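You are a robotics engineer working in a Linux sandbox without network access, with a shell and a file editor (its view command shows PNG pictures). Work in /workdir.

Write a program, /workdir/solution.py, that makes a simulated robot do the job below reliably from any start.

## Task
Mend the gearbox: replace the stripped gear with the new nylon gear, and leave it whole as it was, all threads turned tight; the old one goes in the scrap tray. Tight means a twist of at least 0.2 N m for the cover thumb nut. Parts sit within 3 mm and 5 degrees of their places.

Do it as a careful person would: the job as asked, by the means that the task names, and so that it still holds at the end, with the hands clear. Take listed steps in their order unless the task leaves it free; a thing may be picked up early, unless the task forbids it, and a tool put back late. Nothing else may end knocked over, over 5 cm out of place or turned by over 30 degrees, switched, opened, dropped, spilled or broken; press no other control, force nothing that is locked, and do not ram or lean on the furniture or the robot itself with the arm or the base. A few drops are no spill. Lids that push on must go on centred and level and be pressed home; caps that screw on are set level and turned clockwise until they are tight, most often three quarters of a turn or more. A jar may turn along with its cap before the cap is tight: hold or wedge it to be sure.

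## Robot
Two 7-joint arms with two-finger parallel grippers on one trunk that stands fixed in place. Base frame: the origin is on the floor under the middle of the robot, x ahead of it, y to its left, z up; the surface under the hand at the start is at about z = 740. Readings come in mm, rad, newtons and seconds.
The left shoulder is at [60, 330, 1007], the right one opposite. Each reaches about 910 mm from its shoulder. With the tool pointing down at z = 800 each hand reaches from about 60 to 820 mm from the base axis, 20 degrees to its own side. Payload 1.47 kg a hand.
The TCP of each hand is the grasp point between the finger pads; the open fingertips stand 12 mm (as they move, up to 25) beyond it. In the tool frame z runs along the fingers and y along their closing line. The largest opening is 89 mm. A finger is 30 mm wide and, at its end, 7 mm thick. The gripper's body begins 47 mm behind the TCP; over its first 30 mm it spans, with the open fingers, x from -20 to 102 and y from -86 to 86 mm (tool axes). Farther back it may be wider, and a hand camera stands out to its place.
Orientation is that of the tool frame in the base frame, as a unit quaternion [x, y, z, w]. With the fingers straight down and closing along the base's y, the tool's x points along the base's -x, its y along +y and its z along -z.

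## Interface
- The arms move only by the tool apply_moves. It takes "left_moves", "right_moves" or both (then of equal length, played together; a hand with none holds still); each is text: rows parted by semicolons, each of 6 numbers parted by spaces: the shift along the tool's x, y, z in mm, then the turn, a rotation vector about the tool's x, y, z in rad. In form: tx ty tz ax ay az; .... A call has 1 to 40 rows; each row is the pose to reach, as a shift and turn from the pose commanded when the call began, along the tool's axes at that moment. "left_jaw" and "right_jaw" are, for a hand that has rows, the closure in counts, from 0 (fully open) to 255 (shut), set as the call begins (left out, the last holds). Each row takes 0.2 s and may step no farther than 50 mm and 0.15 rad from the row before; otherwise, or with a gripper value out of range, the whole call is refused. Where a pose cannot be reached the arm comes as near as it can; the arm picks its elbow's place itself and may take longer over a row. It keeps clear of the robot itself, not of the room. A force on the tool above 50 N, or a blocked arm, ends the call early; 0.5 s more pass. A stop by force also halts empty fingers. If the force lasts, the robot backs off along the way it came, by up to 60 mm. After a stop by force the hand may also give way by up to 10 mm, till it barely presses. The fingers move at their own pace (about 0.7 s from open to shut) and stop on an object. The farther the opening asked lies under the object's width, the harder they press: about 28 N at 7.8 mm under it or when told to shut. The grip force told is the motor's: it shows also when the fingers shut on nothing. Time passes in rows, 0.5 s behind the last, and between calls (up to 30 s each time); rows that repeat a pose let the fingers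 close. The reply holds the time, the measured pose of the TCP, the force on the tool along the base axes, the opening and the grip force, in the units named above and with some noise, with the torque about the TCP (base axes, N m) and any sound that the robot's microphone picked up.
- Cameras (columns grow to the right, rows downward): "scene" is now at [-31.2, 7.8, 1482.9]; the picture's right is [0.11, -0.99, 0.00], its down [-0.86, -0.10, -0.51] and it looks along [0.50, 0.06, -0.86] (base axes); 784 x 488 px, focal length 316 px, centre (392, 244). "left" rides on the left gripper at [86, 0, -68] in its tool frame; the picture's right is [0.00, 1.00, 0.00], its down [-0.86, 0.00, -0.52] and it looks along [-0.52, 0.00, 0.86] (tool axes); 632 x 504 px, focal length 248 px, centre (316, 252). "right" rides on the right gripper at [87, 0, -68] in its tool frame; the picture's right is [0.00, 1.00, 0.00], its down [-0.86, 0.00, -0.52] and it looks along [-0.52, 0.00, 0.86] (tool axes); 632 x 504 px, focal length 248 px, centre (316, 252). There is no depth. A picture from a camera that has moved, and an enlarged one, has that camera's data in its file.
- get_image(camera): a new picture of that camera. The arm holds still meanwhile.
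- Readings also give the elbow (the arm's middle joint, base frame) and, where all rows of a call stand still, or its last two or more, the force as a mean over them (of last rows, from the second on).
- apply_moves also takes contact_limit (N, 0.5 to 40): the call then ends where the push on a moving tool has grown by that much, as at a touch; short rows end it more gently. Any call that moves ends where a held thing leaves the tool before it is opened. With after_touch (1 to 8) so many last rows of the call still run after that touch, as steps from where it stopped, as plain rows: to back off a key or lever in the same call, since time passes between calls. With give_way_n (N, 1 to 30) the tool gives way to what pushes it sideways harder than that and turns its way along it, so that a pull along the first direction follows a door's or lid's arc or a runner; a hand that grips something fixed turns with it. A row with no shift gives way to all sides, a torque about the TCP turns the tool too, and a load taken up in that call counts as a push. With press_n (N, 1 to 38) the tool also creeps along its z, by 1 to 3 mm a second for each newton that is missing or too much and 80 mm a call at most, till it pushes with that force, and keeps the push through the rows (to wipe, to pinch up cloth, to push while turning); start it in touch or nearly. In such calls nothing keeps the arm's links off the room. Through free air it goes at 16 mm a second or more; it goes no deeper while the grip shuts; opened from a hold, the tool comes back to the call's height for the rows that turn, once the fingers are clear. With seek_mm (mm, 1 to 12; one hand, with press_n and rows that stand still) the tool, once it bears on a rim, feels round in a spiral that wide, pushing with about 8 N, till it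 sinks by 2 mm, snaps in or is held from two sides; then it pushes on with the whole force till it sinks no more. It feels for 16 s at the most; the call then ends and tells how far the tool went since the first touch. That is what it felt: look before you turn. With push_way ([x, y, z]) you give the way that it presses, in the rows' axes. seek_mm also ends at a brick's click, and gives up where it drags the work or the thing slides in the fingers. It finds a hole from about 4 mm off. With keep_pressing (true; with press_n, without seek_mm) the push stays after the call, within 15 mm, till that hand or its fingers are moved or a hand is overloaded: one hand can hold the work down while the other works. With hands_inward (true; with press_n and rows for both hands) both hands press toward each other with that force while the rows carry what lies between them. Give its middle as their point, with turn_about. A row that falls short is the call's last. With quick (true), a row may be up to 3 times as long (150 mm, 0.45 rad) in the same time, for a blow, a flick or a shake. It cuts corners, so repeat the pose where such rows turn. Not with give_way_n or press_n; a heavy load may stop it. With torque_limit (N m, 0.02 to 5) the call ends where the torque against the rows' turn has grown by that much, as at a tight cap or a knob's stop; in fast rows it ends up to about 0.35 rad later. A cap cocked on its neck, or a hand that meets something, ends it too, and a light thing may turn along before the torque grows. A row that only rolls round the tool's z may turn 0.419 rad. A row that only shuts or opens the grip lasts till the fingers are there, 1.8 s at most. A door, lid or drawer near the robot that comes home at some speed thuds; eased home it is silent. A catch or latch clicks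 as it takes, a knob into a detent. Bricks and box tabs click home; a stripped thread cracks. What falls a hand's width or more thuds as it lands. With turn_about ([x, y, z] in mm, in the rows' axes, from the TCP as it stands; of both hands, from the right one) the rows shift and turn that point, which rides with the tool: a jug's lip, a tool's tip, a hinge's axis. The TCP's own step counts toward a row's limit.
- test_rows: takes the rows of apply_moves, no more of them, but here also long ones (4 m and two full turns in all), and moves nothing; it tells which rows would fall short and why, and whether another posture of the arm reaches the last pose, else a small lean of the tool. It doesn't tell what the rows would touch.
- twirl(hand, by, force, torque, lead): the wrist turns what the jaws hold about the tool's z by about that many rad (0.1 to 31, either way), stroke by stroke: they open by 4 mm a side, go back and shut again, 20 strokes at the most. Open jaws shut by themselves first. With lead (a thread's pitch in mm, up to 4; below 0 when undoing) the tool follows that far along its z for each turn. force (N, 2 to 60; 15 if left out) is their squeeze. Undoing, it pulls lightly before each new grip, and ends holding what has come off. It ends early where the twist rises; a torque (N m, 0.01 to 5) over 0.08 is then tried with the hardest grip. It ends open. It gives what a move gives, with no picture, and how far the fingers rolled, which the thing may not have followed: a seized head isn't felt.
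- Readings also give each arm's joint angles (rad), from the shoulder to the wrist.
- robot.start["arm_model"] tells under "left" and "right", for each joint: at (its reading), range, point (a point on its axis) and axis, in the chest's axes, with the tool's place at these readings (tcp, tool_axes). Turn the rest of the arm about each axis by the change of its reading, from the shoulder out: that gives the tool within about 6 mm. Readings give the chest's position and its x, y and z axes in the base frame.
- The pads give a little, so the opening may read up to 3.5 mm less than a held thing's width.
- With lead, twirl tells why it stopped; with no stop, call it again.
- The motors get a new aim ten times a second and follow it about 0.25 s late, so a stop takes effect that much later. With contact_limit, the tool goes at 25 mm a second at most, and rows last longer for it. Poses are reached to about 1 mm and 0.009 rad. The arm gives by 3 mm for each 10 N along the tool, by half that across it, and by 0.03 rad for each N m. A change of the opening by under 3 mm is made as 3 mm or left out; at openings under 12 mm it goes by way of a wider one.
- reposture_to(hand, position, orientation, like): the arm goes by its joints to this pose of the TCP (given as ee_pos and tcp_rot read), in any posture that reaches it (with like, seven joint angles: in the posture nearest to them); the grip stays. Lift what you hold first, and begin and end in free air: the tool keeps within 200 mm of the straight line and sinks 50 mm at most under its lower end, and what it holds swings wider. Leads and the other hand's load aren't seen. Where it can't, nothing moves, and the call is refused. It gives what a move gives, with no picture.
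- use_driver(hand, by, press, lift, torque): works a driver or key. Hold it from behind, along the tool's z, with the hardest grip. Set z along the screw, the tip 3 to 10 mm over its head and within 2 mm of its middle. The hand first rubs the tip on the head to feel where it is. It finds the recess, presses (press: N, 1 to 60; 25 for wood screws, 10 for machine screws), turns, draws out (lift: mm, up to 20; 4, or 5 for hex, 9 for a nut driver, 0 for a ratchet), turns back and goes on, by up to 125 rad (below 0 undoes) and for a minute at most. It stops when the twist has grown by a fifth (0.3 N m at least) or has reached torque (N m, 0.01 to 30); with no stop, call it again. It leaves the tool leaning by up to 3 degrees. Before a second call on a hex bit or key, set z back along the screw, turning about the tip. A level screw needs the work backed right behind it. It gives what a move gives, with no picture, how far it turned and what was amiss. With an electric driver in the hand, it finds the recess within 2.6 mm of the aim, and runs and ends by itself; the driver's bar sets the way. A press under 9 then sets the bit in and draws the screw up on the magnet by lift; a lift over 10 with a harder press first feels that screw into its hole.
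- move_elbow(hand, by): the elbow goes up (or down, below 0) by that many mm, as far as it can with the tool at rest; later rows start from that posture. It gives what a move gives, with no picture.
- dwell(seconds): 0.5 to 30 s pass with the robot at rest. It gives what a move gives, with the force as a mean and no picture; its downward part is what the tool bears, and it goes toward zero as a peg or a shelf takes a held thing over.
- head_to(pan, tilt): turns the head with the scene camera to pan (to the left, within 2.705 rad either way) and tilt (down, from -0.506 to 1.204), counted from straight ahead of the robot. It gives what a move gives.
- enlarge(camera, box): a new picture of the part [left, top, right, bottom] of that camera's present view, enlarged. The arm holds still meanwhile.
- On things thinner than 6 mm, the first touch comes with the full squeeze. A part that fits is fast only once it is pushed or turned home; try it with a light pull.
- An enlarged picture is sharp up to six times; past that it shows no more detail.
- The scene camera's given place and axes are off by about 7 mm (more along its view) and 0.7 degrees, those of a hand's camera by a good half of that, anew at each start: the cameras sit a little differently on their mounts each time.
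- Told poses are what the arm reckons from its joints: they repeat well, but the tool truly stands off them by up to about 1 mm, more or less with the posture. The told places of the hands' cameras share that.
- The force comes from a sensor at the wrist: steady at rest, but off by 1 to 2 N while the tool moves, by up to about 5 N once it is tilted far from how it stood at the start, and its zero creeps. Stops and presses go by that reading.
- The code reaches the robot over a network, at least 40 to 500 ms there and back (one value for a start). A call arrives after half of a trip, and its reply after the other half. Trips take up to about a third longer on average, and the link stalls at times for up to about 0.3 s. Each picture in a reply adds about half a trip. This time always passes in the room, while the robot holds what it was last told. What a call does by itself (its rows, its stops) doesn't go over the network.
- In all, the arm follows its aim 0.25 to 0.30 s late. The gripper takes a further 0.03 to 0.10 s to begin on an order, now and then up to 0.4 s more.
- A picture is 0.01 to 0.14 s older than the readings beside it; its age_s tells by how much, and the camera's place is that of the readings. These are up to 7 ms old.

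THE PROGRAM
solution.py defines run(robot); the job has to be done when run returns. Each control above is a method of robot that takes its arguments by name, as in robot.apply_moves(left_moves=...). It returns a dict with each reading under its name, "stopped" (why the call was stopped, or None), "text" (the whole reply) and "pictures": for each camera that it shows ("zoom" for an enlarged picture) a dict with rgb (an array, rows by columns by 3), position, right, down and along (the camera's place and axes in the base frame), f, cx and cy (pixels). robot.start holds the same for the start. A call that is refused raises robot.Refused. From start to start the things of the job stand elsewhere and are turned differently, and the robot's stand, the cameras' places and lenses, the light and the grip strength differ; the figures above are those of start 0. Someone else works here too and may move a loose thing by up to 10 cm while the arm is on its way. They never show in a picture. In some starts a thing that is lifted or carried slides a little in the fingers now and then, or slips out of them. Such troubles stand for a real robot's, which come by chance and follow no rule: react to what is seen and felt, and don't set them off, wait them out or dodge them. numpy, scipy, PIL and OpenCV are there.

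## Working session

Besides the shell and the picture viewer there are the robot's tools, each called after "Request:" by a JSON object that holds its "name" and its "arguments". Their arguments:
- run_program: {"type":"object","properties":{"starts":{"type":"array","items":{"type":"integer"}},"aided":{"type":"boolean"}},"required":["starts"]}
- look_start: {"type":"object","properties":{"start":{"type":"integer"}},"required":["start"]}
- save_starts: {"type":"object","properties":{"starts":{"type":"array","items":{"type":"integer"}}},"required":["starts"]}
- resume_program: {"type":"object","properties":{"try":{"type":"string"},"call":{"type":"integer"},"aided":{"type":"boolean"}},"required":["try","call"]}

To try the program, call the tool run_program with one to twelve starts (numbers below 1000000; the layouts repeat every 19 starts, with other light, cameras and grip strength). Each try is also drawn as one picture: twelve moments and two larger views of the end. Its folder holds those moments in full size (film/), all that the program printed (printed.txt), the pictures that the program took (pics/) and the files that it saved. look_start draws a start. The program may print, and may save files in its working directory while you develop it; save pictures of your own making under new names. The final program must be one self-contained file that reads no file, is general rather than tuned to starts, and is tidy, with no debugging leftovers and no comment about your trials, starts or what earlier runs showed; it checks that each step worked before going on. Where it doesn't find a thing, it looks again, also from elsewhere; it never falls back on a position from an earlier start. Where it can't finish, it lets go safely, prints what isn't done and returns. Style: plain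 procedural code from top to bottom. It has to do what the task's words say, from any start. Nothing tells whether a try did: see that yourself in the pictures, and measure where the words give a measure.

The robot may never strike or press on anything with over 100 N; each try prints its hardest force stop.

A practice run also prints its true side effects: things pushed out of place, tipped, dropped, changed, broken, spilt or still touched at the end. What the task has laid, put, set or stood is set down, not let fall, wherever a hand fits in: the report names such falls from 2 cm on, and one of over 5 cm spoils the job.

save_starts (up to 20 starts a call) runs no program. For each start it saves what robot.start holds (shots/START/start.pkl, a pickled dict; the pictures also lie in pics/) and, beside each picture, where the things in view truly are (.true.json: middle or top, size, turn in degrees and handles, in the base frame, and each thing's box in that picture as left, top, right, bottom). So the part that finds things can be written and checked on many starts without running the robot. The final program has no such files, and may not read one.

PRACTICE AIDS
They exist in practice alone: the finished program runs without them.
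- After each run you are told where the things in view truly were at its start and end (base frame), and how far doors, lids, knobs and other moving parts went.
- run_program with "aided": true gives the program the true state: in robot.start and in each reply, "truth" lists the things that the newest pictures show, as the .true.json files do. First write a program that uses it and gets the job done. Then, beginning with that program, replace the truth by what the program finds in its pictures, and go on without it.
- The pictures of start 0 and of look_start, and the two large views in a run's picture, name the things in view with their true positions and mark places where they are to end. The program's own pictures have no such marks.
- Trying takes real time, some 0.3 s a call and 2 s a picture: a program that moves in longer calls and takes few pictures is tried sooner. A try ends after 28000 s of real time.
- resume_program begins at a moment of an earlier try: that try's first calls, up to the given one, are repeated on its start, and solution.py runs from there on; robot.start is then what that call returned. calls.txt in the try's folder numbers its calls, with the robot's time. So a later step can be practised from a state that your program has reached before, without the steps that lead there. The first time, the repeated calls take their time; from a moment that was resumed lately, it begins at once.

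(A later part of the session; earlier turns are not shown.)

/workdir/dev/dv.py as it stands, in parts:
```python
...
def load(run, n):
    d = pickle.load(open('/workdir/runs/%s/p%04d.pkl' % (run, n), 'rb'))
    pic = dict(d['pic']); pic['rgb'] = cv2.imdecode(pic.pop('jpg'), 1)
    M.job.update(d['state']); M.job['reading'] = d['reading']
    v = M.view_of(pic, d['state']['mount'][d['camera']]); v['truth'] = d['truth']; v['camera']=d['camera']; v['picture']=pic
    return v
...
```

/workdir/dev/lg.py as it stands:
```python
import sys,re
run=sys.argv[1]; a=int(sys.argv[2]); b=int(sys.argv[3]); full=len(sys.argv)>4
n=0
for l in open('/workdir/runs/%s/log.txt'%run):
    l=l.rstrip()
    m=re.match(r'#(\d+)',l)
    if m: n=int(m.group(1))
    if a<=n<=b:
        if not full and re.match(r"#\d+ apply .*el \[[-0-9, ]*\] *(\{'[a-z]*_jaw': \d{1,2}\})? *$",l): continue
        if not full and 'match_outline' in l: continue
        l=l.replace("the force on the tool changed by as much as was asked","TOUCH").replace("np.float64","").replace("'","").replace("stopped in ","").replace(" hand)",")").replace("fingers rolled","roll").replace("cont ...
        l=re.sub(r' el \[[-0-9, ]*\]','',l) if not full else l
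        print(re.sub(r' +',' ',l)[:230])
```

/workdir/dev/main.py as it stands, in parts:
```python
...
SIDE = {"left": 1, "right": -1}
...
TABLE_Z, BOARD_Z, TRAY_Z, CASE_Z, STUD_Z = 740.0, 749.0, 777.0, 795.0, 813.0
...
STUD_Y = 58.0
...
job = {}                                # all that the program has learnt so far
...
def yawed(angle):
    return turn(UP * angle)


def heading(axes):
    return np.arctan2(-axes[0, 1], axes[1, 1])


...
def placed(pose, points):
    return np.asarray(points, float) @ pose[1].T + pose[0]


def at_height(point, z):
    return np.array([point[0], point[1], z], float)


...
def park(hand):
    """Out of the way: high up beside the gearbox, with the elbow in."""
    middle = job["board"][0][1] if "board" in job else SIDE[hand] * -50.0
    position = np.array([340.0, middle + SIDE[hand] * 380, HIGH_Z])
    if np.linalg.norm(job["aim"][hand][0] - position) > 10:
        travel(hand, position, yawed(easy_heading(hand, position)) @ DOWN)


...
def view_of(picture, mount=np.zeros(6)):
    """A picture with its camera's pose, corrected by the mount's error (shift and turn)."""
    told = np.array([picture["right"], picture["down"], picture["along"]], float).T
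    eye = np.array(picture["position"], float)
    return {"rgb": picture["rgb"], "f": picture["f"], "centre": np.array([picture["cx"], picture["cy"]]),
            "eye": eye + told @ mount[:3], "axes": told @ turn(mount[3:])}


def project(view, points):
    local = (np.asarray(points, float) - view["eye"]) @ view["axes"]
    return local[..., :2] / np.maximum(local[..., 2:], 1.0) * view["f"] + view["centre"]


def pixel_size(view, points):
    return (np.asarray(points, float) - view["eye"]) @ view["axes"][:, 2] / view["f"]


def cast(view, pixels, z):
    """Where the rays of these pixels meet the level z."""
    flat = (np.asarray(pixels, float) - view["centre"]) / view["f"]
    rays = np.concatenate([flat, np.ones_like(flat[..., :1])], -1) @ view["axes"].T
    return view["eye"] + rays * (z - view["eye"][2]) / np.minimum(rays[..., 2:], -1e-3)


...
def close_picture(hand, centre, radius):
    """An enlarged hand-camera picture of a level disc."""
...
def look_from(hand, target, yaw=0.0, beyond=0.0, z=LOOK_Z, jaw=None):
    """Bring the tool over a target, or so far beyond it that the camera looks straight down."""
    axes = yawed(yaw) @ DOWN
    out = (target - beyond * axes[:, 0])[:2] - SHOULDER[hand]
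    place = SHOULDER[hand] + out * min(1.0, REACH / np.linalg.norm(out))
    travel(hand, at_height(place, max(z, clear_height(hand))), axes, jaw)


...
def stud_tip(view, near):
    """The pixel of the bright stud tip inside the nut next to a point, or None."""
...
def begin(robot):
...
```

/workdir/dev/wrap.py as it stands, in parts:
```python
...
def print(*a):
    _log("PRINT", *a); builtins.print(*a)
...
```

Request:
{"name": "run_program", "arguments": {"starts": [1,3,4,5,6,7,8,9,10,11,12,13], "aided": true}}

```text
start 1: the program ran to its end; ended at 1074 s after 221 calls; force stops 0; side effects: none; picture: runs/016_start1/film.png
truly, at the start (base frame, mm): new nylon gear middle [466.0, -251.0, 763.0], turned -109.0 degrees; gear cover middle [465.0, -60.0, 806.0], turned -90.0 degrees; cover thumb nut middle [465.0, -2.0, 807.0], turned -90.0 degrees; cover thumb nut middle [465.0, -118.0, 807.0], turned -90.0 degrees; mend scrap top [505.0, 160.0, 753.0], turned -90.0 degrees; motor gear case middle [491.0, -60.0, 781.0], turned -90.0 degrees; repair kit board middle [465.0, -60.0, 744.0], turned -90.0 degrees; scrap tray middle [505.0, 160.0, 763.0], turned -90.0 degrees; gearbox leaflet middle [772.0, -167.0, 873.0], turned -91.0 degrees
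truly, at the end (base frame, mm): gear cover middle [465.0, -59.0, 806.0], turned -90.0 degrees; cover thumb nut middle [464.0, -2.0, 807.0], turned -115.0 degrees; cover thumb nut middle [464.0, -118.0, 807.0], turned -117.0 degrees; stripped gear middle [504.0, 161.0, 767.0], turned -90.0 degrees; mend scrap top [505.0, 160.0, 753.0], turned -90.0 degrees; scrap tray middle [505.0, 160.0, 763.0], turned -90.0 degrees
The gearbox is mended.

start 3: the program ran to its end; ended at 1236 s after 234 calls; force stops 0; side effects: none; picture: runs/016_start3/film.png
truly, at the start (base frame, mm): new nylon gear middle [349.0, -223.0, 763.0], turned 136.0 degrees; gear cover middle [465.0, -10.0, 806.0], turned -90.0 degrees; cover thumb nut middle [465.0, 48.0, 807.0], turned -90.0 degrees; cover thumb nut middle [465.0, -68.0, 807.0], turned -90.0 degrees; mend scrap top [505.0, 210.0, 753.0], turned -90.0 degrees; scrap tray middle [505.0, 210.0, 763.0], turned -90.0 degrees; motor gear case middle [491.0, -10.0, 781.0], turned -90.0 degrees; repair kit board middle [465.0, -10.0, 744.0], turned -90.0 degrees; gearbox leaflet middle [758.0, 21.0, 873.0], turned -76.0 degrees
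truly, at the end (base frame, mm): gear cover middle [463.0, -9.0, 806.0], turned -91.0 degrees; cover thumb nut middle [463.0, 48.0, 807.0], turned 65.0 degrees; cover thumb nut middle [462.0, -68.0, 807.0], turned -121.0 degrees; stripped gear middle [504.0, 209.0, 767.0], turned -89.0 degrees; mend scrap top [505.0, 210.0, 753.0], turned -90.0 degrees; scrap tray middle [505.0, 210.0, 763.0], turned -90.0 degrees
Trying again: the right arm was stopped in row 9 (right hand): the arm was blocked; the commanded pose is now the measured one
Trying again: the right arm was stopped in row 2 (right hand): the arm was blocked; the commanded pose is now the measured one
The gearbox is mended.

start 4: the program ran to its end; ended at 1678 s after 243 calls; force stops 0; side effects: none; picture: runs/016_start4/film.png
truly, at the start (base frame, mm): new nylon gear middle [567.0, -59.0, 763.0], turned 132.0 degrees; gear cover middle [515.0, 90.0, 806.0], turned -90.0 degrees; cover thumb nut middle [515.0, 148.0, 807.0], turned -90.0 degrees; cover thumb nut middle [515.0, 32.0, 807.0], turned -90.0 degrees; mend scrap top [555.0, 310.0, 753.0], turned -90.0 degrees; motor gear case middle [541.0, 90.0, 781.0], turned -90.0 degrees; repair kit board middle [515.0, 90.0, 744.0], turned -90.0 degrees; scrap tray middle [555.0, 310.0, 763.0], turned -90.0 degrees; gearbox leaflet middle [845.0, 92.0, 873.0], turned -82.0 degrees
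truly, at the end (base frame, mm): gear cover middle [514.0, 92.0, 806.0], turned -92.0 degrees; cover thumb nut middle [516.0, 150.0, 807.0], turned 52.0 degrees; cover thumb nut middle [511.0, 34.0, 807.0], turned 59.0 degrees; stripped gear middle [555.0, 308.0, 767.0], turned -160.0 degrees; mend scrap top [555.0, 310.0, 753.0], turned -90.0 degrees; scrap tray middle [555.0, 310.0, 763.0], turned -90.0 degrees
Trying again: the stripped gear slipped out of the fingers
The gearbox is mended.

start 5: the program ran to its end; ended at 1416 s after 221 calls; force stops 0; side effects: none; picture: runs/016_start5/film.png
truly, at the start (base frame, mm): new nylon gear middle [498.0, -213.0, 763.0], turned -144.0 degrees; gear cover middle [565.0, -60.0, 806.0], turned -90.0 degrees; cover thumb nut middle [565.0, -2.0, 807.0], turned -90.0 degrees; cover thumb nut middle [565.0, -118.0, 807.0], turned -90.0 degrees; mend scrap top [605.0, 160.0, 753.0], turned -90.0 degrees; scrap tray middle [605.0, 160.0, 763.0], turned -90.0 degrees; motor gear case middle [591.0, -60.0, 781.0], turned -90.0 degrees; repair kit board middle [565.0, -60.0, 744.0], turned -90.0 degrees
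truly, at the end (base frame, mm): gear cover middle [564.0, -59.0, 806.0], turned -91.0 degrees; cover thumb nut middle [565.0, -2.0, 807.0], turned -117.0 degrees; cover thumb nut middle [563.0, -118.0, 807.0], turned -124.0 degrees; stripped gear middle [603.0, 161.0, 767.0], turned -90.0 degrees; mend scrap top [605.0, 160.0, 753.0], turned -90.0 degrees; scrap tray middle [605.0, 160.0, 763.0], turned -90.0 degrees
The gearbox is mended.

start 6: the program ran to its end; ended at 474 s after 83 calls; force stops 0; side effects: mend cover is still touched; picture: runs/016_start6/film.png
truly, at the start (base frame, mm): new nylon gear middle [401.0, -188.0, 763.0], turned 137.0 degrees; gear cover middle [415.0, -10.0, 806.0], turned -90.0 degrees; cover thumb nut middle [415.0, 48.0, 807.0], turned -90.0 degrees; cover thumb nut middle [415.0, -68.0, 807.0], turned -90.0 degrees; mend scrap top [455.0, 210.0, 753.0], turned -90.0 degrees; scrap tray middle [455.0, 210.0, 763.0], turned -90.0 degrees; motor gear case middle [441.0, -10.0, 781.0], turned -90.0 degrees; repair kit board middle [415.0, -10.0, 744.0], turned -90.0 degrees; gearbox leaflet middle [686.0, -7.0, 873.0], turned -92.0 degrees
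truly, at the end (base frame, mm): new nylon gear middle [401.0, -188.0, 763.0], turned 137.0 degrees; gear cover middle [393.0, -115.0, 838.0], turned -90.0 degrees; cover thumb nut middle [339.0, 95.0, 756.0], turned 89.0 degrees; cover thumb nut middle [338.0, -114.0, 756.0], turned -92.0 degrees; stripped gear middle [414.0, -10.0, 791.0], turned -90.0 degrees; mend scrap top [455.0, 210.0, 753.0], turned -90.0 degrees; motor gear case middle [441.0, -10.0, 781.0], turned -90.0 degrees; repair kit board middle [415.0, -10.0, 744.0], turned -90.0 degrees; gearbox leaflet middle [686.0, -7.0, 873.0], turned -92.0 degrees; scrap tray middle [455.0, 210.0, 763.0], turned -90.0 degrees
Stopped, as there is no room on the board for the cover. Not done: take the cover off; put the stripped gear in the scrap tray; put the new gear in; put the cover on; screw the right nut tight; screw the left nut tight.
The hands could not be cleared: there is no room on the board for the cover

start 7: the program ran to its end; ended at 1088 s after 236 calls; force stops 0; side effects: none; picture: runs/016_start7/film.png
truly, at the start (base frame, mm): new nylon gear middle [432.0, -92.0, 763.0], turned -9.0 degrees; gear cover middle [515.0, 40.0, 806.0], turned -90.0 degrees; cover thumb nut middle [515.0, 98.0, 807.0], turned -90.0 degrees; cover thumb nut middle [515.0, -18.0, 807.0], turned -90.0 degrees; mend scrap top [555.0, 260.0, 753.0], turned -90.0 degrees; scrap tray middle [555.0, 260.0, 763.0], turned -90.0 degrees; motor gear case middle [541.0, 40.0, 781.0], turned -90.0 degrees; repair kit board middle [515.0, 40.0, 744.0], turned -90.0 degrees
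truly, at the end (base frame, mm): gear cover middle [515.0, 40.0, 806.0], turned -90.0 degrees; cover thumb nut middle [514.0, 98.0, 807.0], turned 65.0 degrees; cover thumb nut middle [514.0, -18.0, 807.0], turned -113.0 degrees; stripped gear middle [554.0, 259.0, 767.0], turned -81.0 degrees; mend scrap top [555.0, 260.0, 753.0], turned -90.0 degrees; scrap tray middle [555.0, 260.0, 763.0], turned -90.0 degrees
Looking again: the right arm was stopped in row 4 (right hand): the arm was blocked; the commanded pose is now the measured one
Trying again: the right arm was stopped in row 2 (right hand): the arm was blocked (forearm on something outside); the commanded pose is now the measured one
Looking again: the right arm was stopped in row 2 (right hand): the arm was blocked (forearm on something outside); the commanded pose is now the measured one
Trying again: the right arm was stopped in row 2 (right hand): the arm was blocked (forearm on something outside); the commanded pose is now the measured one
Looking again: the right arm was stopped in row 2 (right hand): the arm was blocked; the commanded pose is now the measured one
Trying again: the right arm was stopped in row 1 (right hand): the arm was blocked (forearm on something outside); the commanded pose is now the measured one
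Looking again: the right arm was stopped in row 1 (right hand): the arm was blocked; the commanded pose is now the measured one
The gearbox is mended.

start 8: the program ran to its end; ended at 1344 s after 223 calls; force stops 0; side effects: none; picture: runs/016_start8/film.png
truly, at the start (base frame, mm): new nylon gear middle [416.0, -26.0, 763.0], turned 103.0 degrees; gear cover middle [515.0, -60.0, 806.0], turned -90.0 degrees; cover thumb nut middle [515.0, -2.0, 807.0], turned -90.0 degrees; cover thumb nut middle [515.0, -118.0, 807.0], turned -90.0 degrees; mend scrap top [555.0, 160.0, 753.0], turned -90.0 degrees; scrap tray middle [555.0, 160.0, 763.0], turned -90.0 degrees; motor gear case middle [541.0, -60.0, 781.0], turned -90.0 degrees; repair kit board middle [515.0, -60.0, 744.0], turned -90.0 degrees
truly, at the end (base frame, mm): new nylon gear middle [514.0, -61.0, 791.0], turned 102.0 degrees; gear cover middle [514.0, -62.0, 806.0], turned -91.0 degrees; cover thumb nut middle [514.0, -3.0, 807.0], turned -114.0 degrees; cover thumb nut middle [513.0, -119.0, 807.0], turned -124.0 degrees; stripped gear middle [554.0, 159.0, 767.0], turned -90.0 degrees; mend scrap top [555.0, 160.0, 753.0], turned -90.0 degrees; scrap tray middle [555.0, 160.0, 763.0], turned -90.0 degrees
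The gearbox is mended.

start 9: the program ran to its end; ended at 1201 s after 233 calls; force stops 0; side effects: none; picture: runs/016_start9/film.png
truly, at the start (base frame, mm): new nylon gear middle [383.0, -268.0, 763.0], turned 142.0 degrees; gear cover middle [465.0, -60.0, 806.0], turned -90.0 degrees; cover thumb nut middle [465.0, -2.0, 807.0], turned -90.0 degrees; cover thumb nut middle [465.0, -118.0, 807.0], turned -90.0 degrees; mend scrap top [505.0, 160.0, 753.0], turned -90.0 degrees; scrap tray middle [505.0, 160.0, 763.0], turned -90.0 degrees; motor gear case middle [491.0, -60.0, 781.0], turned -90.0 degrees; repair kit board middle [465.0, -60.0, 744.0], turned -90.0 degrees; gearbox leaflet middle [818.0, 29.0, 873.0], turned -84.0 degrees
truly, at the end (base frame, mm): gear cover middle [464.0, -59.0, 806.0], turned -90.0 degrees; cover thumb nut middle [464.0, -1.0, 807.0], turned -113.0 degrees; cover thumb nut middle [463.0, -117.0, 807.0], turned -122.0 degrees; stripped gear middle [503.0, 161.0, 767.0], turned -88.0 degrees; mend scrap top [505.0, 160.0, 753.0], turned -90.0 degrees; scrap tray middle [505.0, 160.0, 763.0], turned -90.0 degrees
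Trying again: the stripped gear slipped out of the fingers
The gearbox is mended.

start 10: the program ran to its end; ended at 1279 s after 262 calls; force stops 0; side effects: none; picture: runs/016_start10/film.png
truly, at the start (base frame, mm): new nylon gear middle [411.0, -84.0, 763.0], turned -162.0 degrees; gear cover middle [515.0, 90.0, 806.0], turned -90.0 degrees; cover thumb nut middle [515.0, 148.0, 807.0], turned -90.0 degrees; cover thumb nut middle [515.0, 32.0, 807.0], turned -90.0 degrees; mend scrap top [555.0, 310.0, 753.0], turned -90.0 degrees; scrap tray middle [555.0, 310.0, 763.0], turned -90.0 degrees; motor gear case middle [541.0, 90.0, 781.0], turned -90.0 degrees; repair kit board middle [515.0, 90.0, 744.0], turned -90.0 degrees
truly, at the end (base frame, mm): gear cover middle [515.0, 92.0, 806.0], turned -91.0 degrees; cover thumb nut middle [516.0, 149.0, 807.0], turned 68.0 degrees; cover thumb nut middle [513.0, 33.0, 807.0], turned 56.0 degrees; stripped gear middle [554.0, 310.0, 767.0], turned -75.0 degrees; mend scrap top [555.0, 310.0, 753.0], turned -90.0 degrees; scrap tray middle [555.0, 310.0, 763.0], turned -90.0 degrees
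Looking again: the right arm was stopped in row 6 (right hand): the arm was blocked; the commanded pose is now the measured one
Trying again: the right arm was stopped in row 2 (right hand): the arm was blocked (forearm on something outside); the commanded pose is now the measured one
Looking again: the right arm was stopped in row 2 (right hand): the arm was blocked; the commanded pose is now the measured one
Trying again: the right arm was stopped in row 12 (right hand): the arm was blocked; the commanded pose is now the measured one
Trying again: the right arm was stopped in row 13 (right hand): the arm was blocked; the commanded pose is now the measured one
Trying again: the right arm was stopped in row 2 (right hand): the arm was blocked (forearm on something outside); the commanded pose is now the measured one
The gearbox is mended.

start 11: the program ran to its end; ended at 1124 s after 224 calls; force stops 0; side effects: none; picture: runs/016_start11/film.png
truly, at the start (base frame, mm): new nylon gear middle [283.0, -210.0, 761.0], turned 102.0 degrees; gear cover middle [415.0, -60.0, 806.0], turned -90.0 degrees; cover thumb nut middle [415.0, -2.0, 807.0], turned -90.0 degrees; cover thumb nut middle [415.0, -118.0, 807.0], turned -90.0 degrees; mend scrap top [455.0, 160.0, 753.0], turned -90.0 degrees; scrap tray middle [455.0, 160.0, 763.0], turned -90.0 degrees; gearbox leaflet middle [688.0, -136.0, 873.0], turned -99.0 degrees; motor gear case middle [441.0, -60.0, 781.0], turned -90.0 degrees; repair kit board middle [415.0, -60.0, 744.0], turned -90.0 degrees
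truly, at the end (base frame, mm): gear cover middle [414.0, -58.0, 806.0], turned -91.0 degrees; cover thumb nut middle [414.0, -1.0, 807.0], turned 69.0 degrees; cover thumb nut middle [413.0, -117.0, 807.0], turned 64.0 degrees; stripped gear middle [453.0, 160.0, 767.0], turned -90.0 degrees; mend scrap top [455.0, 160.0, 753.0], turned -90.0 degrees; scrap tray middle [455.0, 160.0, 763.0], turned -90.0 degrees
Trying again: the right arm was stopped in row 11 (right hand): the arm was blocked (forearm on something outside); the commanded pose is now the measured one
The gearbox is mended.

start 12: the program ran to its end; ended at 1109 s after 222 calls; force stops 0; side effects: none; picture: runs/016_start12/film.png
truly, at the start (base frame, mm): new nylon gear middle [496.0, -182.0, 763.0], turned 99.0 degrees; gear cover middle [415.0, -60.0, 806.0], turned -90.0 degrees; cover thumb nut middle [415.0, -2.0, 807.0], turned -90.0 degrees; cover thumb nut middle [415.0, -118.0, 807.0], turned -90.0 degrees; mend scrap top [455.0, 160.0, 753.0], turned -90.0 degrees; scrap tray middle [455.0, 160.0, 763.0], turned -90.0 degrees; motor gear case middle [441.0, -60.0, 781.0], turned -90.0 degrees; repair kit board middle [415.0, -60.0, 744.0], turned -90.0 degrees; gearbox leaflet middle [768.0, 48.0, 873.0], turned -101.0 degrees
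truly, at the end (base frame, mm): gear cover middle [414.0, -60.0, 806.0], turned -90.0 degrees; cover thumb nut middle [414.0, -1.0, 807.0], turned 68.0 degrees; cover thumb nut middle [413.0, -117.0, 807.0], turned 63.0 degrees; stripped gear middle [454.0, 160.0, 767.0], turned -90.0 degrees; mend scrap top [455.0, 160.0, 753.0], turned -90.0 degrees; scrap tray middle [455.0, 160.0, 763.0], turned -90.0 degrees
The gearbox is mended.

start 13: the program ran to its end; ended at 1093 s after 241 calls; force stops 0; side effects: none; picture: runs/016_start13/film.png
truly, at the start (base frame, mm): new nylon gear middle [379.0, -175.0, 763.0], turned 142.0 degrees; gear cover middle [465.0, -10.0, 806.0], turned -90.0 degrees; cover thumb nut middle [465.0, 48.0, 807.0], turned -90.0 degrees; cover thumb nut middle [465.0, -68.0, 807.0], turned -90.0 degrees; mend scrap top [505.0, 210.0, 753.0], turned -90.0 degrees; scrap tray middle [505.0, 210.0, 763.0], turned -90.0 degrees; motor gear case middle [491.0, -10.0, 781.0], turned -90.0 degrees; repair kit board middle [465.0, -10.0, 744.0], turned -90.0 degrees; gearbox leaflet middle [737.0, -91.0, 873.0], turned -91.0 degrees
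truly, at the end (base frame, mm): gear cover middle [464.0, -9.0, 806.0], turned -91.0 degrees; cover thumb nut middle [464.0, 49.0, 807.0], turned 65.0 degrees; cover thumb nut middle [463.0, -67.0, 807.0], turned -119.0 degrees; stripped gear middle [503.0, 210.0, 767.0], turned -88.0 degrees; mend scrap top [505.0, 210.0, 753.0], turned -90.0 degrees; scrap tray middle [505.0, 210.0, 763.0], turned -90.0 degrees
Looking again: the views of the right camera disagree
The gearbox is mended.
```

```bash
cd /workdir; for s in 3 7 10 11; do echo "--- $s"; grep -B3 "arm was blocked" runs/016_start$s/log.txt | grep "^#" | grep -v "enlarge\|get_im" | sed "s/F \[[-0-9., ]*\]//; s/w [0-9.]* g [0-9.]*//; s/stopped in //; s/(right hand): the arm was//" | cut -c1-130 | head -14; done; echo; python dev/lg.py 016_start6 60 90 | grep -v TRUE | cut -c1-120 | tail -12; head -24 runs/016_start13/log.txt | grep -v TRUE| cut -c1-140
```

```text
--- 3
#48 apply r t259 [392.9, -113.1, 779.0] h0   el [183, -354] {'right_jaw': 144}  
#49 apply r t261 [392.3, -112.6, 850.8] h0   el [128, -367]   
#50 apply r t263 [346.4, -354.8, 1017.6] h-25   el [-35, -539]  row 9  blocked ['the right forearm leant on something, up to 16 N'
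#51 apply r t265 [344.1, -362.3, 1021.6] h-26   el [-43, -527]  row 2  blocked ['the right forearm leant on something, up to 40 N'
--- 7
#1 apply r t2 [388.5, -239.8, 1056.6] h-7   el [37, -480]  row 4  blocked ['the right forearm leant on something, up to 114 N', 'h
#2 apply l t4 [339.8, 329.0, 1040.3] h17   el [-45, 503]   ['hardest press of base, trunk or arm so far: 111 N', 'stops so far: 1'
#3 move_ l t6 [339.5, 328.5, 1040.4] h17   el [-81, 398] {'by': 150}  ['hardest press of base, trunk or arm so far: 111 N', 'stops
#4 apply r t8 [382.1, -251.0, 1054.6] h-8   el [23, -478]  row 2  blocked (forearm on something outside) ['the right forearm leant
#5 apply r t9 [376.5, -262.0, 1052.8] h-9   el [7, -474]  row 2  blocked (forearm on something outside) ['the right forearm leant 
#6 apply r t11 [366.6, -277.4, 1049.2] h-11   el [-10, -472]  row 2  blocked (forearm on something outside) ['the right forearm le
#7 apply r t12 [358.6, -295.6, 1045.8] h-13   el [-23, -479]  row 2  blocked ['the right forearm leant on something, up to 26 N', 
#8 apply r t14 [354.1, -300.4, 1044.7] h-14   el [-35, -466]  row 1  blocked (forearm on something outside) ['the right forearm le
#9 apply r t16 [341.1, -329.3, 1040.9] h-17   el [-57, -476]  row 1  blocked ['the right forearm leant on something, up to 12 N', 
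--- 10
#1 apply r t2 [363.7, -284.2, 1041.4] h-13   el [-41, -421]  row 6  blocked ['the right forearm leant on something, up to 36 N', '
#2 apply l t3 [339.8, 330.1, 1039.2] h17   el [-59, 474]   ['the right forearm leant on something, up to 14 N', 'stops so far: 1']
#3 move_ l t5 [339.7, 329.5, 1040.8] h17   el [-79, 392] {'by': 150} stopped  blocked (forearm on something outside) ['the right f
#4 apply r t7 [361.5, -288.2, 1041.5] h-13   el [-48, -409]  row 2  blocked (forearm on something outside) ['the right forearm lea
#8 apply r t12 [339.6, -297.3, 1040.8] h-11   el [-67, -420]  row 2  blocked ['the right forearm leant on something, up to 32 N', 
#38 apply r t68 [343.9, -284.9, 1037.5] h-9   el [-64, -420]  row 12  blocked ['the right forearm leant on something, up to 24 N',
#187 apply r t660 [364.3, -253.3, 1023.4] h-8   el [-32, -412]  row 13  blocked ['the right forearm leant on something, up to 26 N
#188 apply r t662 [347.8, -276.1, 1032.3] h-8   el [-57, -411]  row 2  blocked (forearm on something outside) ['the right forearm 
--- 11
#188 apply r t878 [342.3, -432.4, 1037.2] h-38   el [-1, -602]  row 11  blocked (forearm on something outside) ['the right forearm

#77 enlarge left
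 spot_is_bare left cover -> False
#79 enlarge left
 spot_is_bare left cover -> False
PRINT Stopped, as there is no room on the board for the cover. Not done: take the cover off; put the stripped gear in th
== recover
== lay_aside left
#81 enlarge left
 spot_is_bare left cover -> False
#83 enlarge left
 spot_is_bare left cover -> False
PRINT The hands could not be cleared: there is no room on the board for the cover
#1 apply l t2 [339.6, 330.4, 1039.6] h17 F [0.1, -0.2, 0.5] w 88.8 g 0.0 el [-77, 418]   
#2 apply r t4 [469.4, -11.4, 1040.6] h-0 F [-0.1, 0.0, 0.0] w 74.9 g 0.1 el [106, -238] {'right_jaw': 40}  
#3 enlarge right
    match_outline -> (([464.2  -7.  795. ] yaw -0.1 tilt 0.0), 0.75)
#4 apply l t6 [340.2, 373.1, 1039.6] h26 F [0.1, -0.1, -0.5] w 88.8 g 0.1 el [-84, 409]   
#5 apply r t8 [464.4, -5.9, 884.7] h-0 F [0.1, 0.3, -0.4] w 74.9 g 0.1 el [110, -191] {'right_jaw': 40}  
#6 enlarge right
#7 apply r t13 [464.0, -6.5, 880.6] h-157 F [0.2, -0.3, -0.3] w 74.9 g 0.0 el [61, -112] {'right_jaw': 40}  
#8 apply r t14 [463.9, -6.5, 880.4] h-180 F [0.3, 0.0, -0.3] w 74.9 g 0.0 el [55, -101] {'right_jaw': 40}  
#9 enlarge right
#10 apply r t15 [404.8, -8.0, 920.3] h180 F [0.6, -0.4, 0.1] w 74.9 g 0.1 el [0, -129] {'right_jaw': 40}  
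#11 enlarge right
#12 apply r t19 [464.6, -6.4, 919.4] h-90 F [0.0, 0.4, -0.4] w 74.9 g 0.1 el [82, -167] {'right_jaw': 40}  
#13 enlarge right
#14 apply r t22 [528.9, -6.3, 879.5] h0 F [-0.3, 0.1, -0.3] w 74.9 g 0.1 el [152, -163] {'right_jaw': 40}  
#15 enlarge right
PRINT Looking again: the views of the right camera disagree
#16 apply r t26 [340.0, -386.5, 1039.5] h-29 F [0.1, 0.5, 0.4] w 74.9 g 0.1 el [-56, -519]   
```

View /workdir/runs/016_start7/film.png

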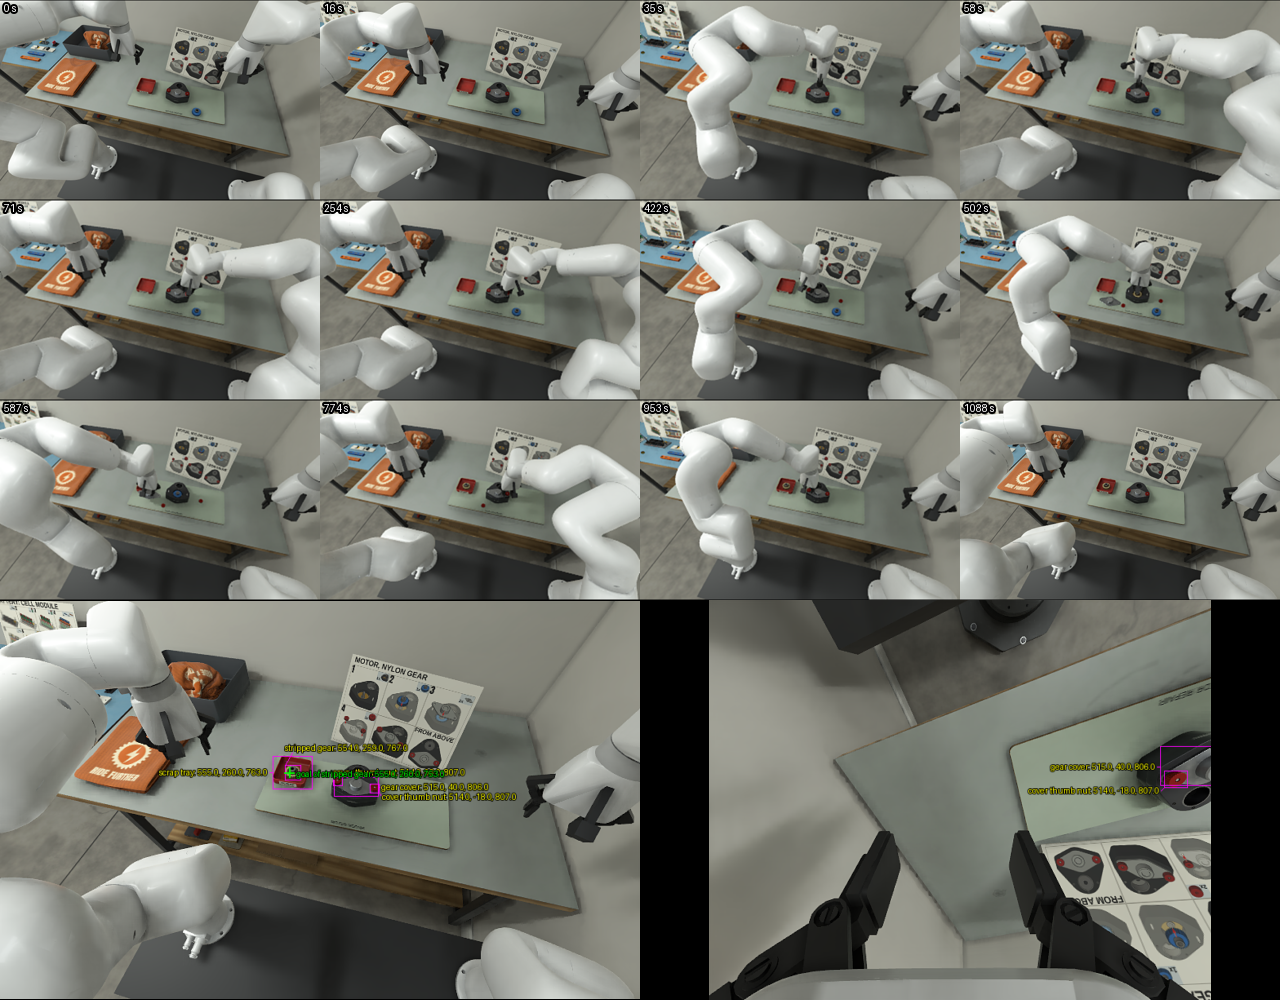

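```bash
cd /workdir && cat > dev/elb.py <<'EOF'
import re,sys,pickle,glob
YC={0:-60,1:-60,2:90,3:-10,4:90,5:-60,6:-10,7:40,8:-60,9:-60,10:90,11:-60,12:-60,13:-10,14:-110,15:-10,16:-10,17:-60,18:-110}
for f in sorted(glob.glob('/workdir/runs/%s_start*/log.txt'%sys.argv[1])):
    s=int(re.search(r'start(\d+)',f).group(1)); yc=YC[s%19]
    best={}
    for l in open(f):
        m=re.match(r'#(\d+) (\w+) r t\d+ \[([-0-9., ]*)\] h(-?\d+).* el \[(-?\d+), (-?\d+)\]',l)
        if m:
            k=m.group(2); p=[float(x) for x in m.group(3).split(',')]
            if k=='apply' and p[2]>990: k='park'
            d=int(m.group(6))-yc
            if d<best.get(k,(0,))[0]: best[k]=(d,'#'+m.group(1),int(p[0]),int(p[1]-yc),m.group(4))
    st=pickle.load(open('/workdir/shots/%d/start.pkl'%(s%19),'rb'))
    print(s,yc,'start',[int(x) for x in st['right_ee_pos']],int(st['right_elbow'][1]-yc),{k:v for k,v in best.items() if k in('twirl','apply')}, 'leant' in open(f).read())
EOF
python dev/elb.py 016; cd dev; python dv.py 016_start6 77 79; cp ../pics/m.png ../pics/m1.png; python dv.py 016_start13 6 9 11 13 15 red
```

```text
1 -60 start [412, -209, 1027] -409 {'apply': (-290, '#74', 584, -138, '-1'), 'twirl': (-249, '#59', 463, 57, '50')} False
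10 90 start [446, -121, 1050] -424 {'apply': (-406, '#143', 399, -200, '-69')} True
11 -60 start [513, -337, 1002] -446 {'apply': (-538, '#120', 271, -149, '-0'), 'twirl': (-378, '#184', 414, -56, '-137')} True
12 -60 start [409, -216, 1064] -411 {'apply': (-360, '#13', 478, 1, '-0'), 'twirl': (-243, '#41', 415, -58, '-1')} False
13 -10 start [418, -197, 1058] -444 {'apply': (-344, '#57', 464, -58, '50'), 'twirl': (-336, '#55', 465, -58, '50')} False
3 -10 start [415, -203, 1044] -452 {'apply': (-445, '#122', 349, -213, '-0'), 'twirl': (-356, '#41', 464, -59, '50')} True
4 90 start [459, -58, 1003] -388 {'apply': (-304, '#19', 515, -1, '0')} False
5 -60 start [396, -239, 1078] -428 {'apply': (-301, '#76', 624, -150, '-5'), 'twirl': (-281, '#40', 564, -58, '30')} False
6 -10 start [435, -157, 1037] -400 {'apply': (-299, '#45', 337, -104, '0'), 'twirl': (-284, '#41', 414, -59, '20')} False
7 40 start [431, -168, 1070] -463 {'apply': (-368, '#52', 552, -151, '0'), 'twirl': (-351, '#50', 515, -59, '40')} True
8 -60 start [356, -162, 1110] -369 {'apply': (-301, '#77', 580, -149, '-4'), 'twirl': (-293, '#40', 514, -57, '40')} False
9 -60 start [465, -310, 1029] -383 {'apply': (-291, '#73', 569, -157, '-3'), 'twirl': (-248, '#58', 463, 57, '51')} False
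```

View /workdir/pics/m1.png

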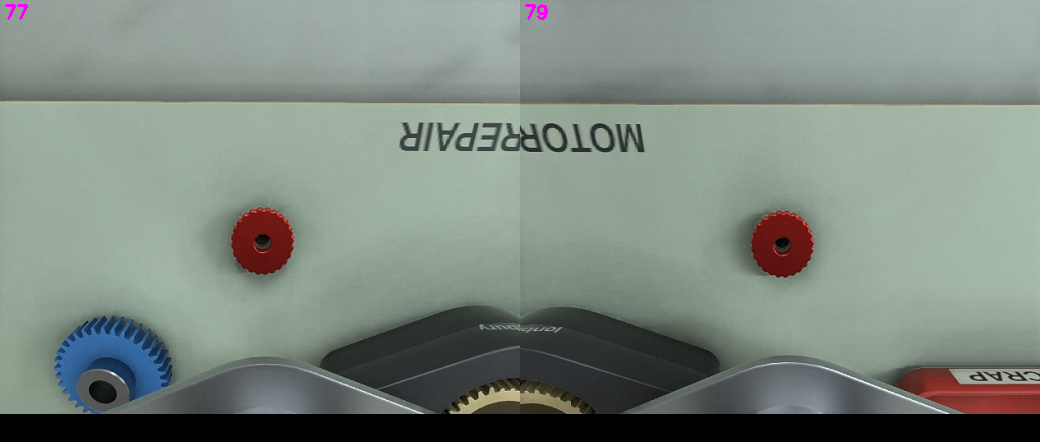

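View /workdir/pics/m.png

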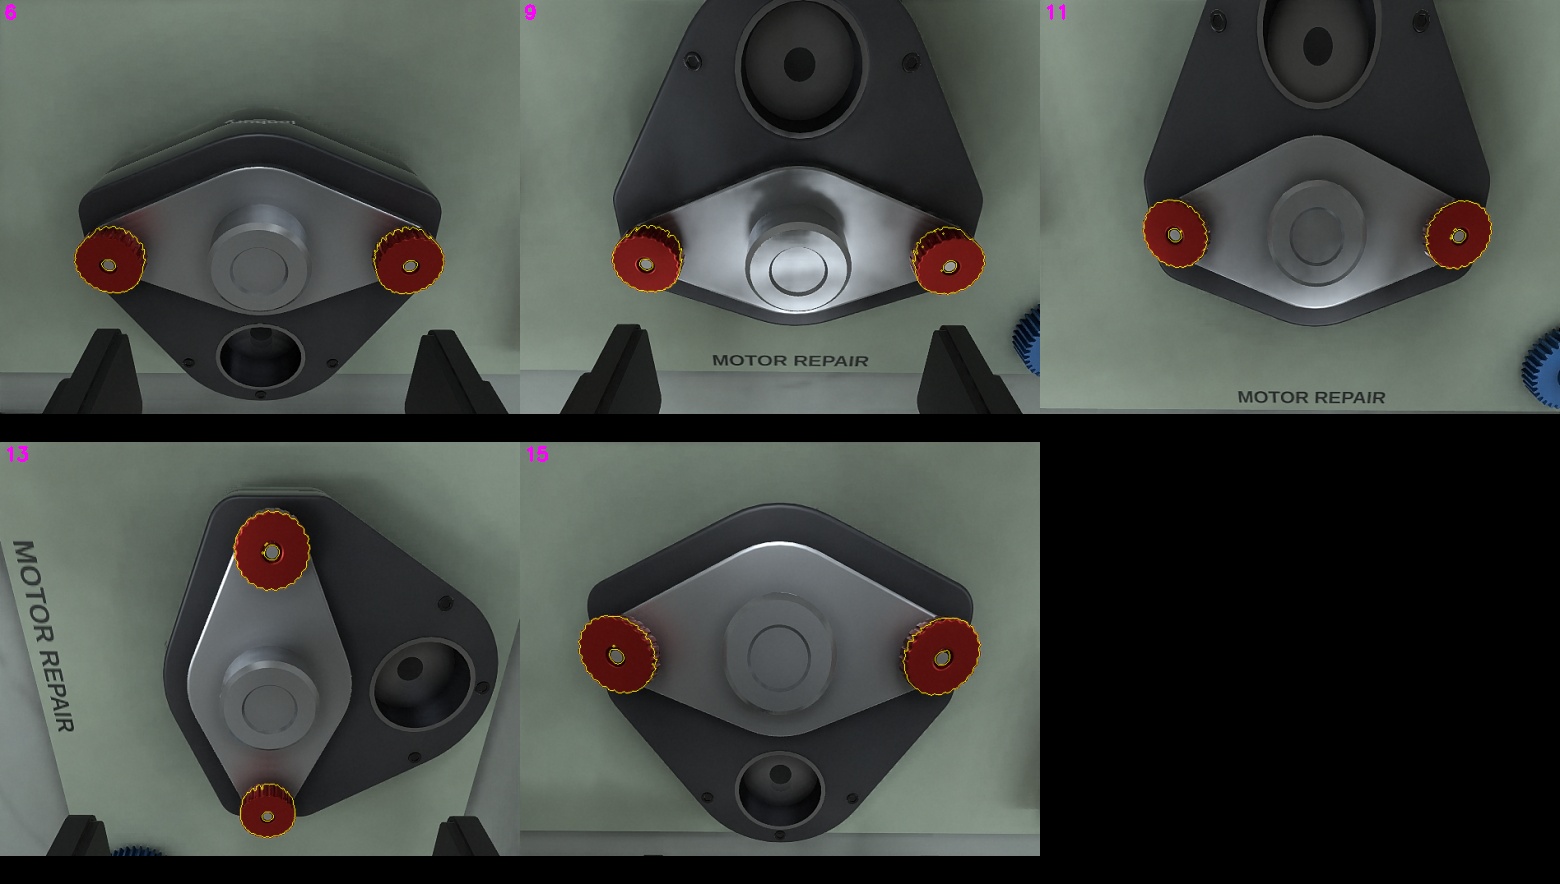

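```bash
cd /workdir/dev && cat > t3.py <<'EOF'
from dv import *
import re,os
from scipy.optimize import least_squares
studs = np.array([(0, -58, 18), (0, 58, 18)])
def cal(run,ns,verbose=False):
    sights=[]
    for n in ns:
        v=load(run,n)
        for st in studs:
            px=M.stud_tip(v,M.placed(M.job['case'],st))
            if px is not None: sights.append((v['picture'],st,px))
    centre,yaw=M.job['case'][0],M.heading(M.job['case'][1])
    def misses(values):
        case = (centre + np.r_[values[6:8], 0], M.yawed(yaw + values[8]))
        views = [M.view_of(p, values[:6]) for p, _, _ in sights]
        return np.concatenate([(M.project(view, M.placed(case, stud)) - pixel) * M.pixel_size(view, case[0]) for view, (_, stud, pixel) in zip(views, sights)])
    values=np.zeros(9)
    for scale in (5.,.3):
        values = least_squares(lambda v: np.r_[misses(v), v[:3] / 40, v[3:6] / 0.05], values, loss="cauchy", f_scale=scale, x_scale=[1, 1, 1, .01, .01, .01, 1, 1, .01]).x
    r=misses(values)
    print(run,v['camera'],len(sights),'p85 %.2f max %.2f'%(np.percentile(abs(r),85),abs(r).max()),np.round(values[:3],1),np.round(values[3:6]*1000,0),np.round(centre[:2]+values[6:8],1), np.round(r,1) if verbose else '')
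if __name__=='__main__':
  for f in sorted(glob.glob('/workdir/runs/%s_start*/log.txt'%sys.argv[1])):
    run=f.split('/')[-2]; ns=[]
    for l in open(f):
        m=re.match(r'#(\d+) enlarge',l)
        if m: ns.append(int(m.group(1)))
        if 'MOUNT' in l or 'disagree' in l: cal(run,ns[-5:],'disagree' in l)
EOF
python t3.py 016
```

```text
016_start1 right 10 p85 0.13 max 0.31 [ 4.2 -2.7 -5.7] [ 2. -6. -2.] [464.3 -60. ] 
016_start1 left 10 p85 0.15 max 0.29 [ 2.8 -5.1  9.9] [-0. -1. -0.] [464.8 -59.1] 
016_start10 left 10 p85 0.15 max 0.19 [ 1.4 -2.2 10.2] [ 3. -4. -4.] [516.   90.3] 
016_start10 right 10 p85 0.18 max 0.24 [-0.4  0.3 -2.4] [-3. -7.  1.] [515.6  90.6] 
016_start10 left 10 p85 0.14 max 0.25 [ 0.5 -2.1 10.2] [ 3.  1. -0.] [515.8  90.3] 
016_start10 right 10 p85 0.15 max 0.19 [-1.1  0.5 -2.3] [-2. -4.  2.] [515.6  90.5] 
016_start11 right 10 p85 0.07 max 0.12 [-1.7  5.3  0.5] [-7.  5.  0.] [414.6 -60.1] 
016_start11 left 10 p85 0.10 max 0.27 [-1.9 -1.6  2.8] [-3.  2.  5.] [414.8 -59.7] 
016_start12 right 10 p85 0.15 max 0.27 [-1.2  0.9 -1.9] [-3. -2. -1.] [414.8 -59.8] 
016_start12 left 10 p85 0.15 max 0.57 [ 1.8  0.2 -8.3] [-3.  2.  9.] [414.2 -60.8] 
016_start13 right 10 p85 0.81 max 1.18 [-2.4  0.3  1.9] [ 2. -2. 10.] [465.1  -9.6] [ 0.8  0.3  0.5  0.2 -0.8  0.   0.1  0.   0.1 -1.   0.9 -1.2 -0.4 -0.
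 -0.1  0.   0.  -0.1 -0.6 -0. ]
016_start13 right 10 p85 0.22 max 0.40 [-2.8  0.4  2.3] [-0.  0.  3.] [465.2 -10.2] 
016_start13 left 10 p85 0.64 max 0.91 [ 4.4 -3.1  2.5] [ 6. -0.  4.] [465.6  -9.9] 
016_start3 right 10 p85 0.12 max 0.14 [-3.1 -2.6  3.7] [-0.  2.  2.] [465.6 -10.3] 
016_start3 left 10 p85 0.06 max 0.11 [-0.2 -2.6 -6.5] [ -3.  -2. -11.] [466.1  -9.7] 
016_start4 left 10 p85 0.13 max 0.22 [ 3.7 -5.1 -2.9] [ 5.  2. -1.] [514.7  89.7] 
016_start4 right 10 p85 0.08 max 0.11 [ 1.7 -2.  -0.1] [ 0.  2. -3.] [515.2  89.9] 
016_start5 right 10 p85 0.30 max 0.55 [ 3.1  2.8 -0.1] [ 4. -6. -5.] [564.9 -59.4] 
016_start5 left 10 p85 0.13 max 0.18 [  1.   -2.8 -10.3] [-0. -2. -1.] [565.5 -59.1] 
016_start6 right 10 p85 0.49 max 0.87 [ 1.  -0.1  5.2] [-3. -1.  6.] [414.4  -9.4] 
016_start6 left 10 p85 0.21 max 0.73 [-3.7  0.8 -1.2] [-5. 10. 10.] [414.2  -9.6] 
016_start7 left 9 p85 0.09 max 0.14 [ 2.2 -4.5 10.4] [ 6. -1.  3.] [515.2  39.6] 
016_start7 right 10 p85 0.16 max 0.32 [ 3.8 -0.6  1.3] [-1. -1.  4.] [516.7  39.5] 
016_start8 right 10 p85 0.11 max 0.35 [ 0.7 -2.4 -0.3] [  4.  -2. -13.] [515.6 -60.1] 
016_start8 left 10 p85 0.09 max 0.17 [-0.4 -1.1  1.4] [ 1. -5.  2.] [515.2 -61.2] 
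016_start9 right 10 p85 0.16 max 0.33 [ 3.6 -2.1  1.2] [3. 6. 4.] [464.5 -60.1] 
016_start9 left 10 p85 0.30 max 0.50 [ 1.1  0.8 -7.2] [ 3.  0. -0.] [465.3 -59. ] 
```

```bash
cd /workdir/dev && cat > t4.py <<'EOF'
from dv import *
import re
from t3 import studs
ims=[]
for run,k in (('016_start13',0),('016_start13',2),('016_start6',0),('016_start5',0)):
    ns=[];groups=[]
    for l in open('/workdir/runs/%s/log.txt'%run):
        m=re.match(r'#(\d+) enlarge',l)
        if m: ns.append(int(m.group(1)))
        if 'MOUNT' in l or 'disagree' in l: groups.append(ns[-5:])
    for n in groups[k]:
        v=load(run,n)
        for st in studs:
            px=M.stud_tip(v,M.placed(M.job['case'],st))
            c=np.round(px).astype(int); im=cv2.copyMakeBorder(v['rgb'][...,::-1],30,30,30,30,0)[c[1]+30-18:c[1]+30+18,c[0]+30-18:c[0]+30+18]
            im=cv2.resize(im,None,fx=4,fy=4,interpolation=cv2.INTER_NEAREST)
            q=((px-c+18)*4).astype(int); cv2.drawMarker(im,(int(q[0]),int(q[1])),(0,255,0),0,10,1); ims.append(im)
cv2.imwrite('/workdir/pics/m.png',np.vstack([np.hstack(ims[i:i+10]) for i in range(0,len(ims),10)]))
EOF
python t4.py
```

```text
(no output)
```

View /workdir/pics/m.png

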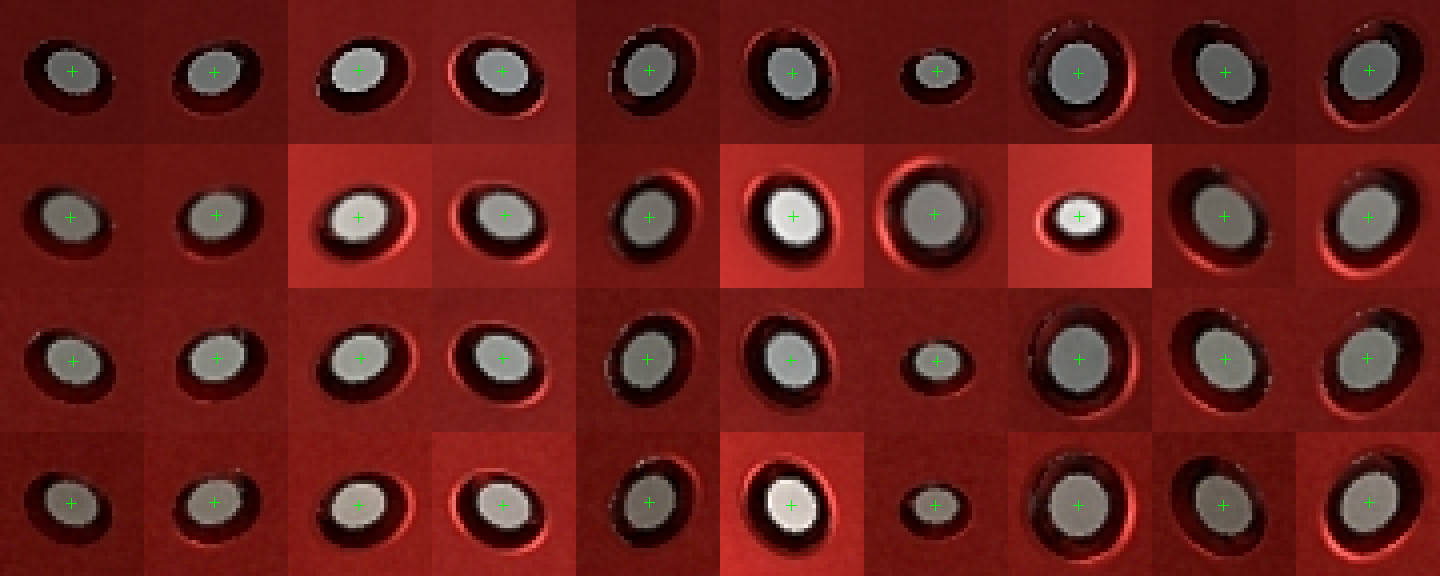

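```bash
cd /workdir && cat > dev/e21.py <<'EOF'
def run(robot):
    begin(robot)
    job["board"]=(np.array([465.,-10,749]),np.eye(3)); job["case"]=(np.array([465.,-10,795]),np.eye(3))
    park("left"); hand="right"
    studs = np.array([(0, -STUD_Y, STUD_Z - CASE_Z), (0, STUD_Y, STUD_Z - CASE_Z)])
    centre=job["case"][0]
    for swing, beyond, z in ((0, 0, 885), (np.pi, 0, 880), (np.pi, 60, 920), (np.pi / 2, 0, 920), (0, 65, 880)):
        look_from(hand, centre, SIDE[hand] * swing, beyond, z, jaw=40)
        out=[]
        for k in range(3):
            p = close_picture(hand, at_height(centre, STUD_Z), 88); v=view_of(p)
            P=np.array([cast(v,stud_tip(v, placed(job["case"], s)),STUD_Z)[:2] for s in studs]).ravel()
            print(k,np.round(P,2),np.round(v["eye"],2),p.get("age_s"))
EOF
cat dev/main.py dev/e21.py > solution.py
```

```text
(no output)
```

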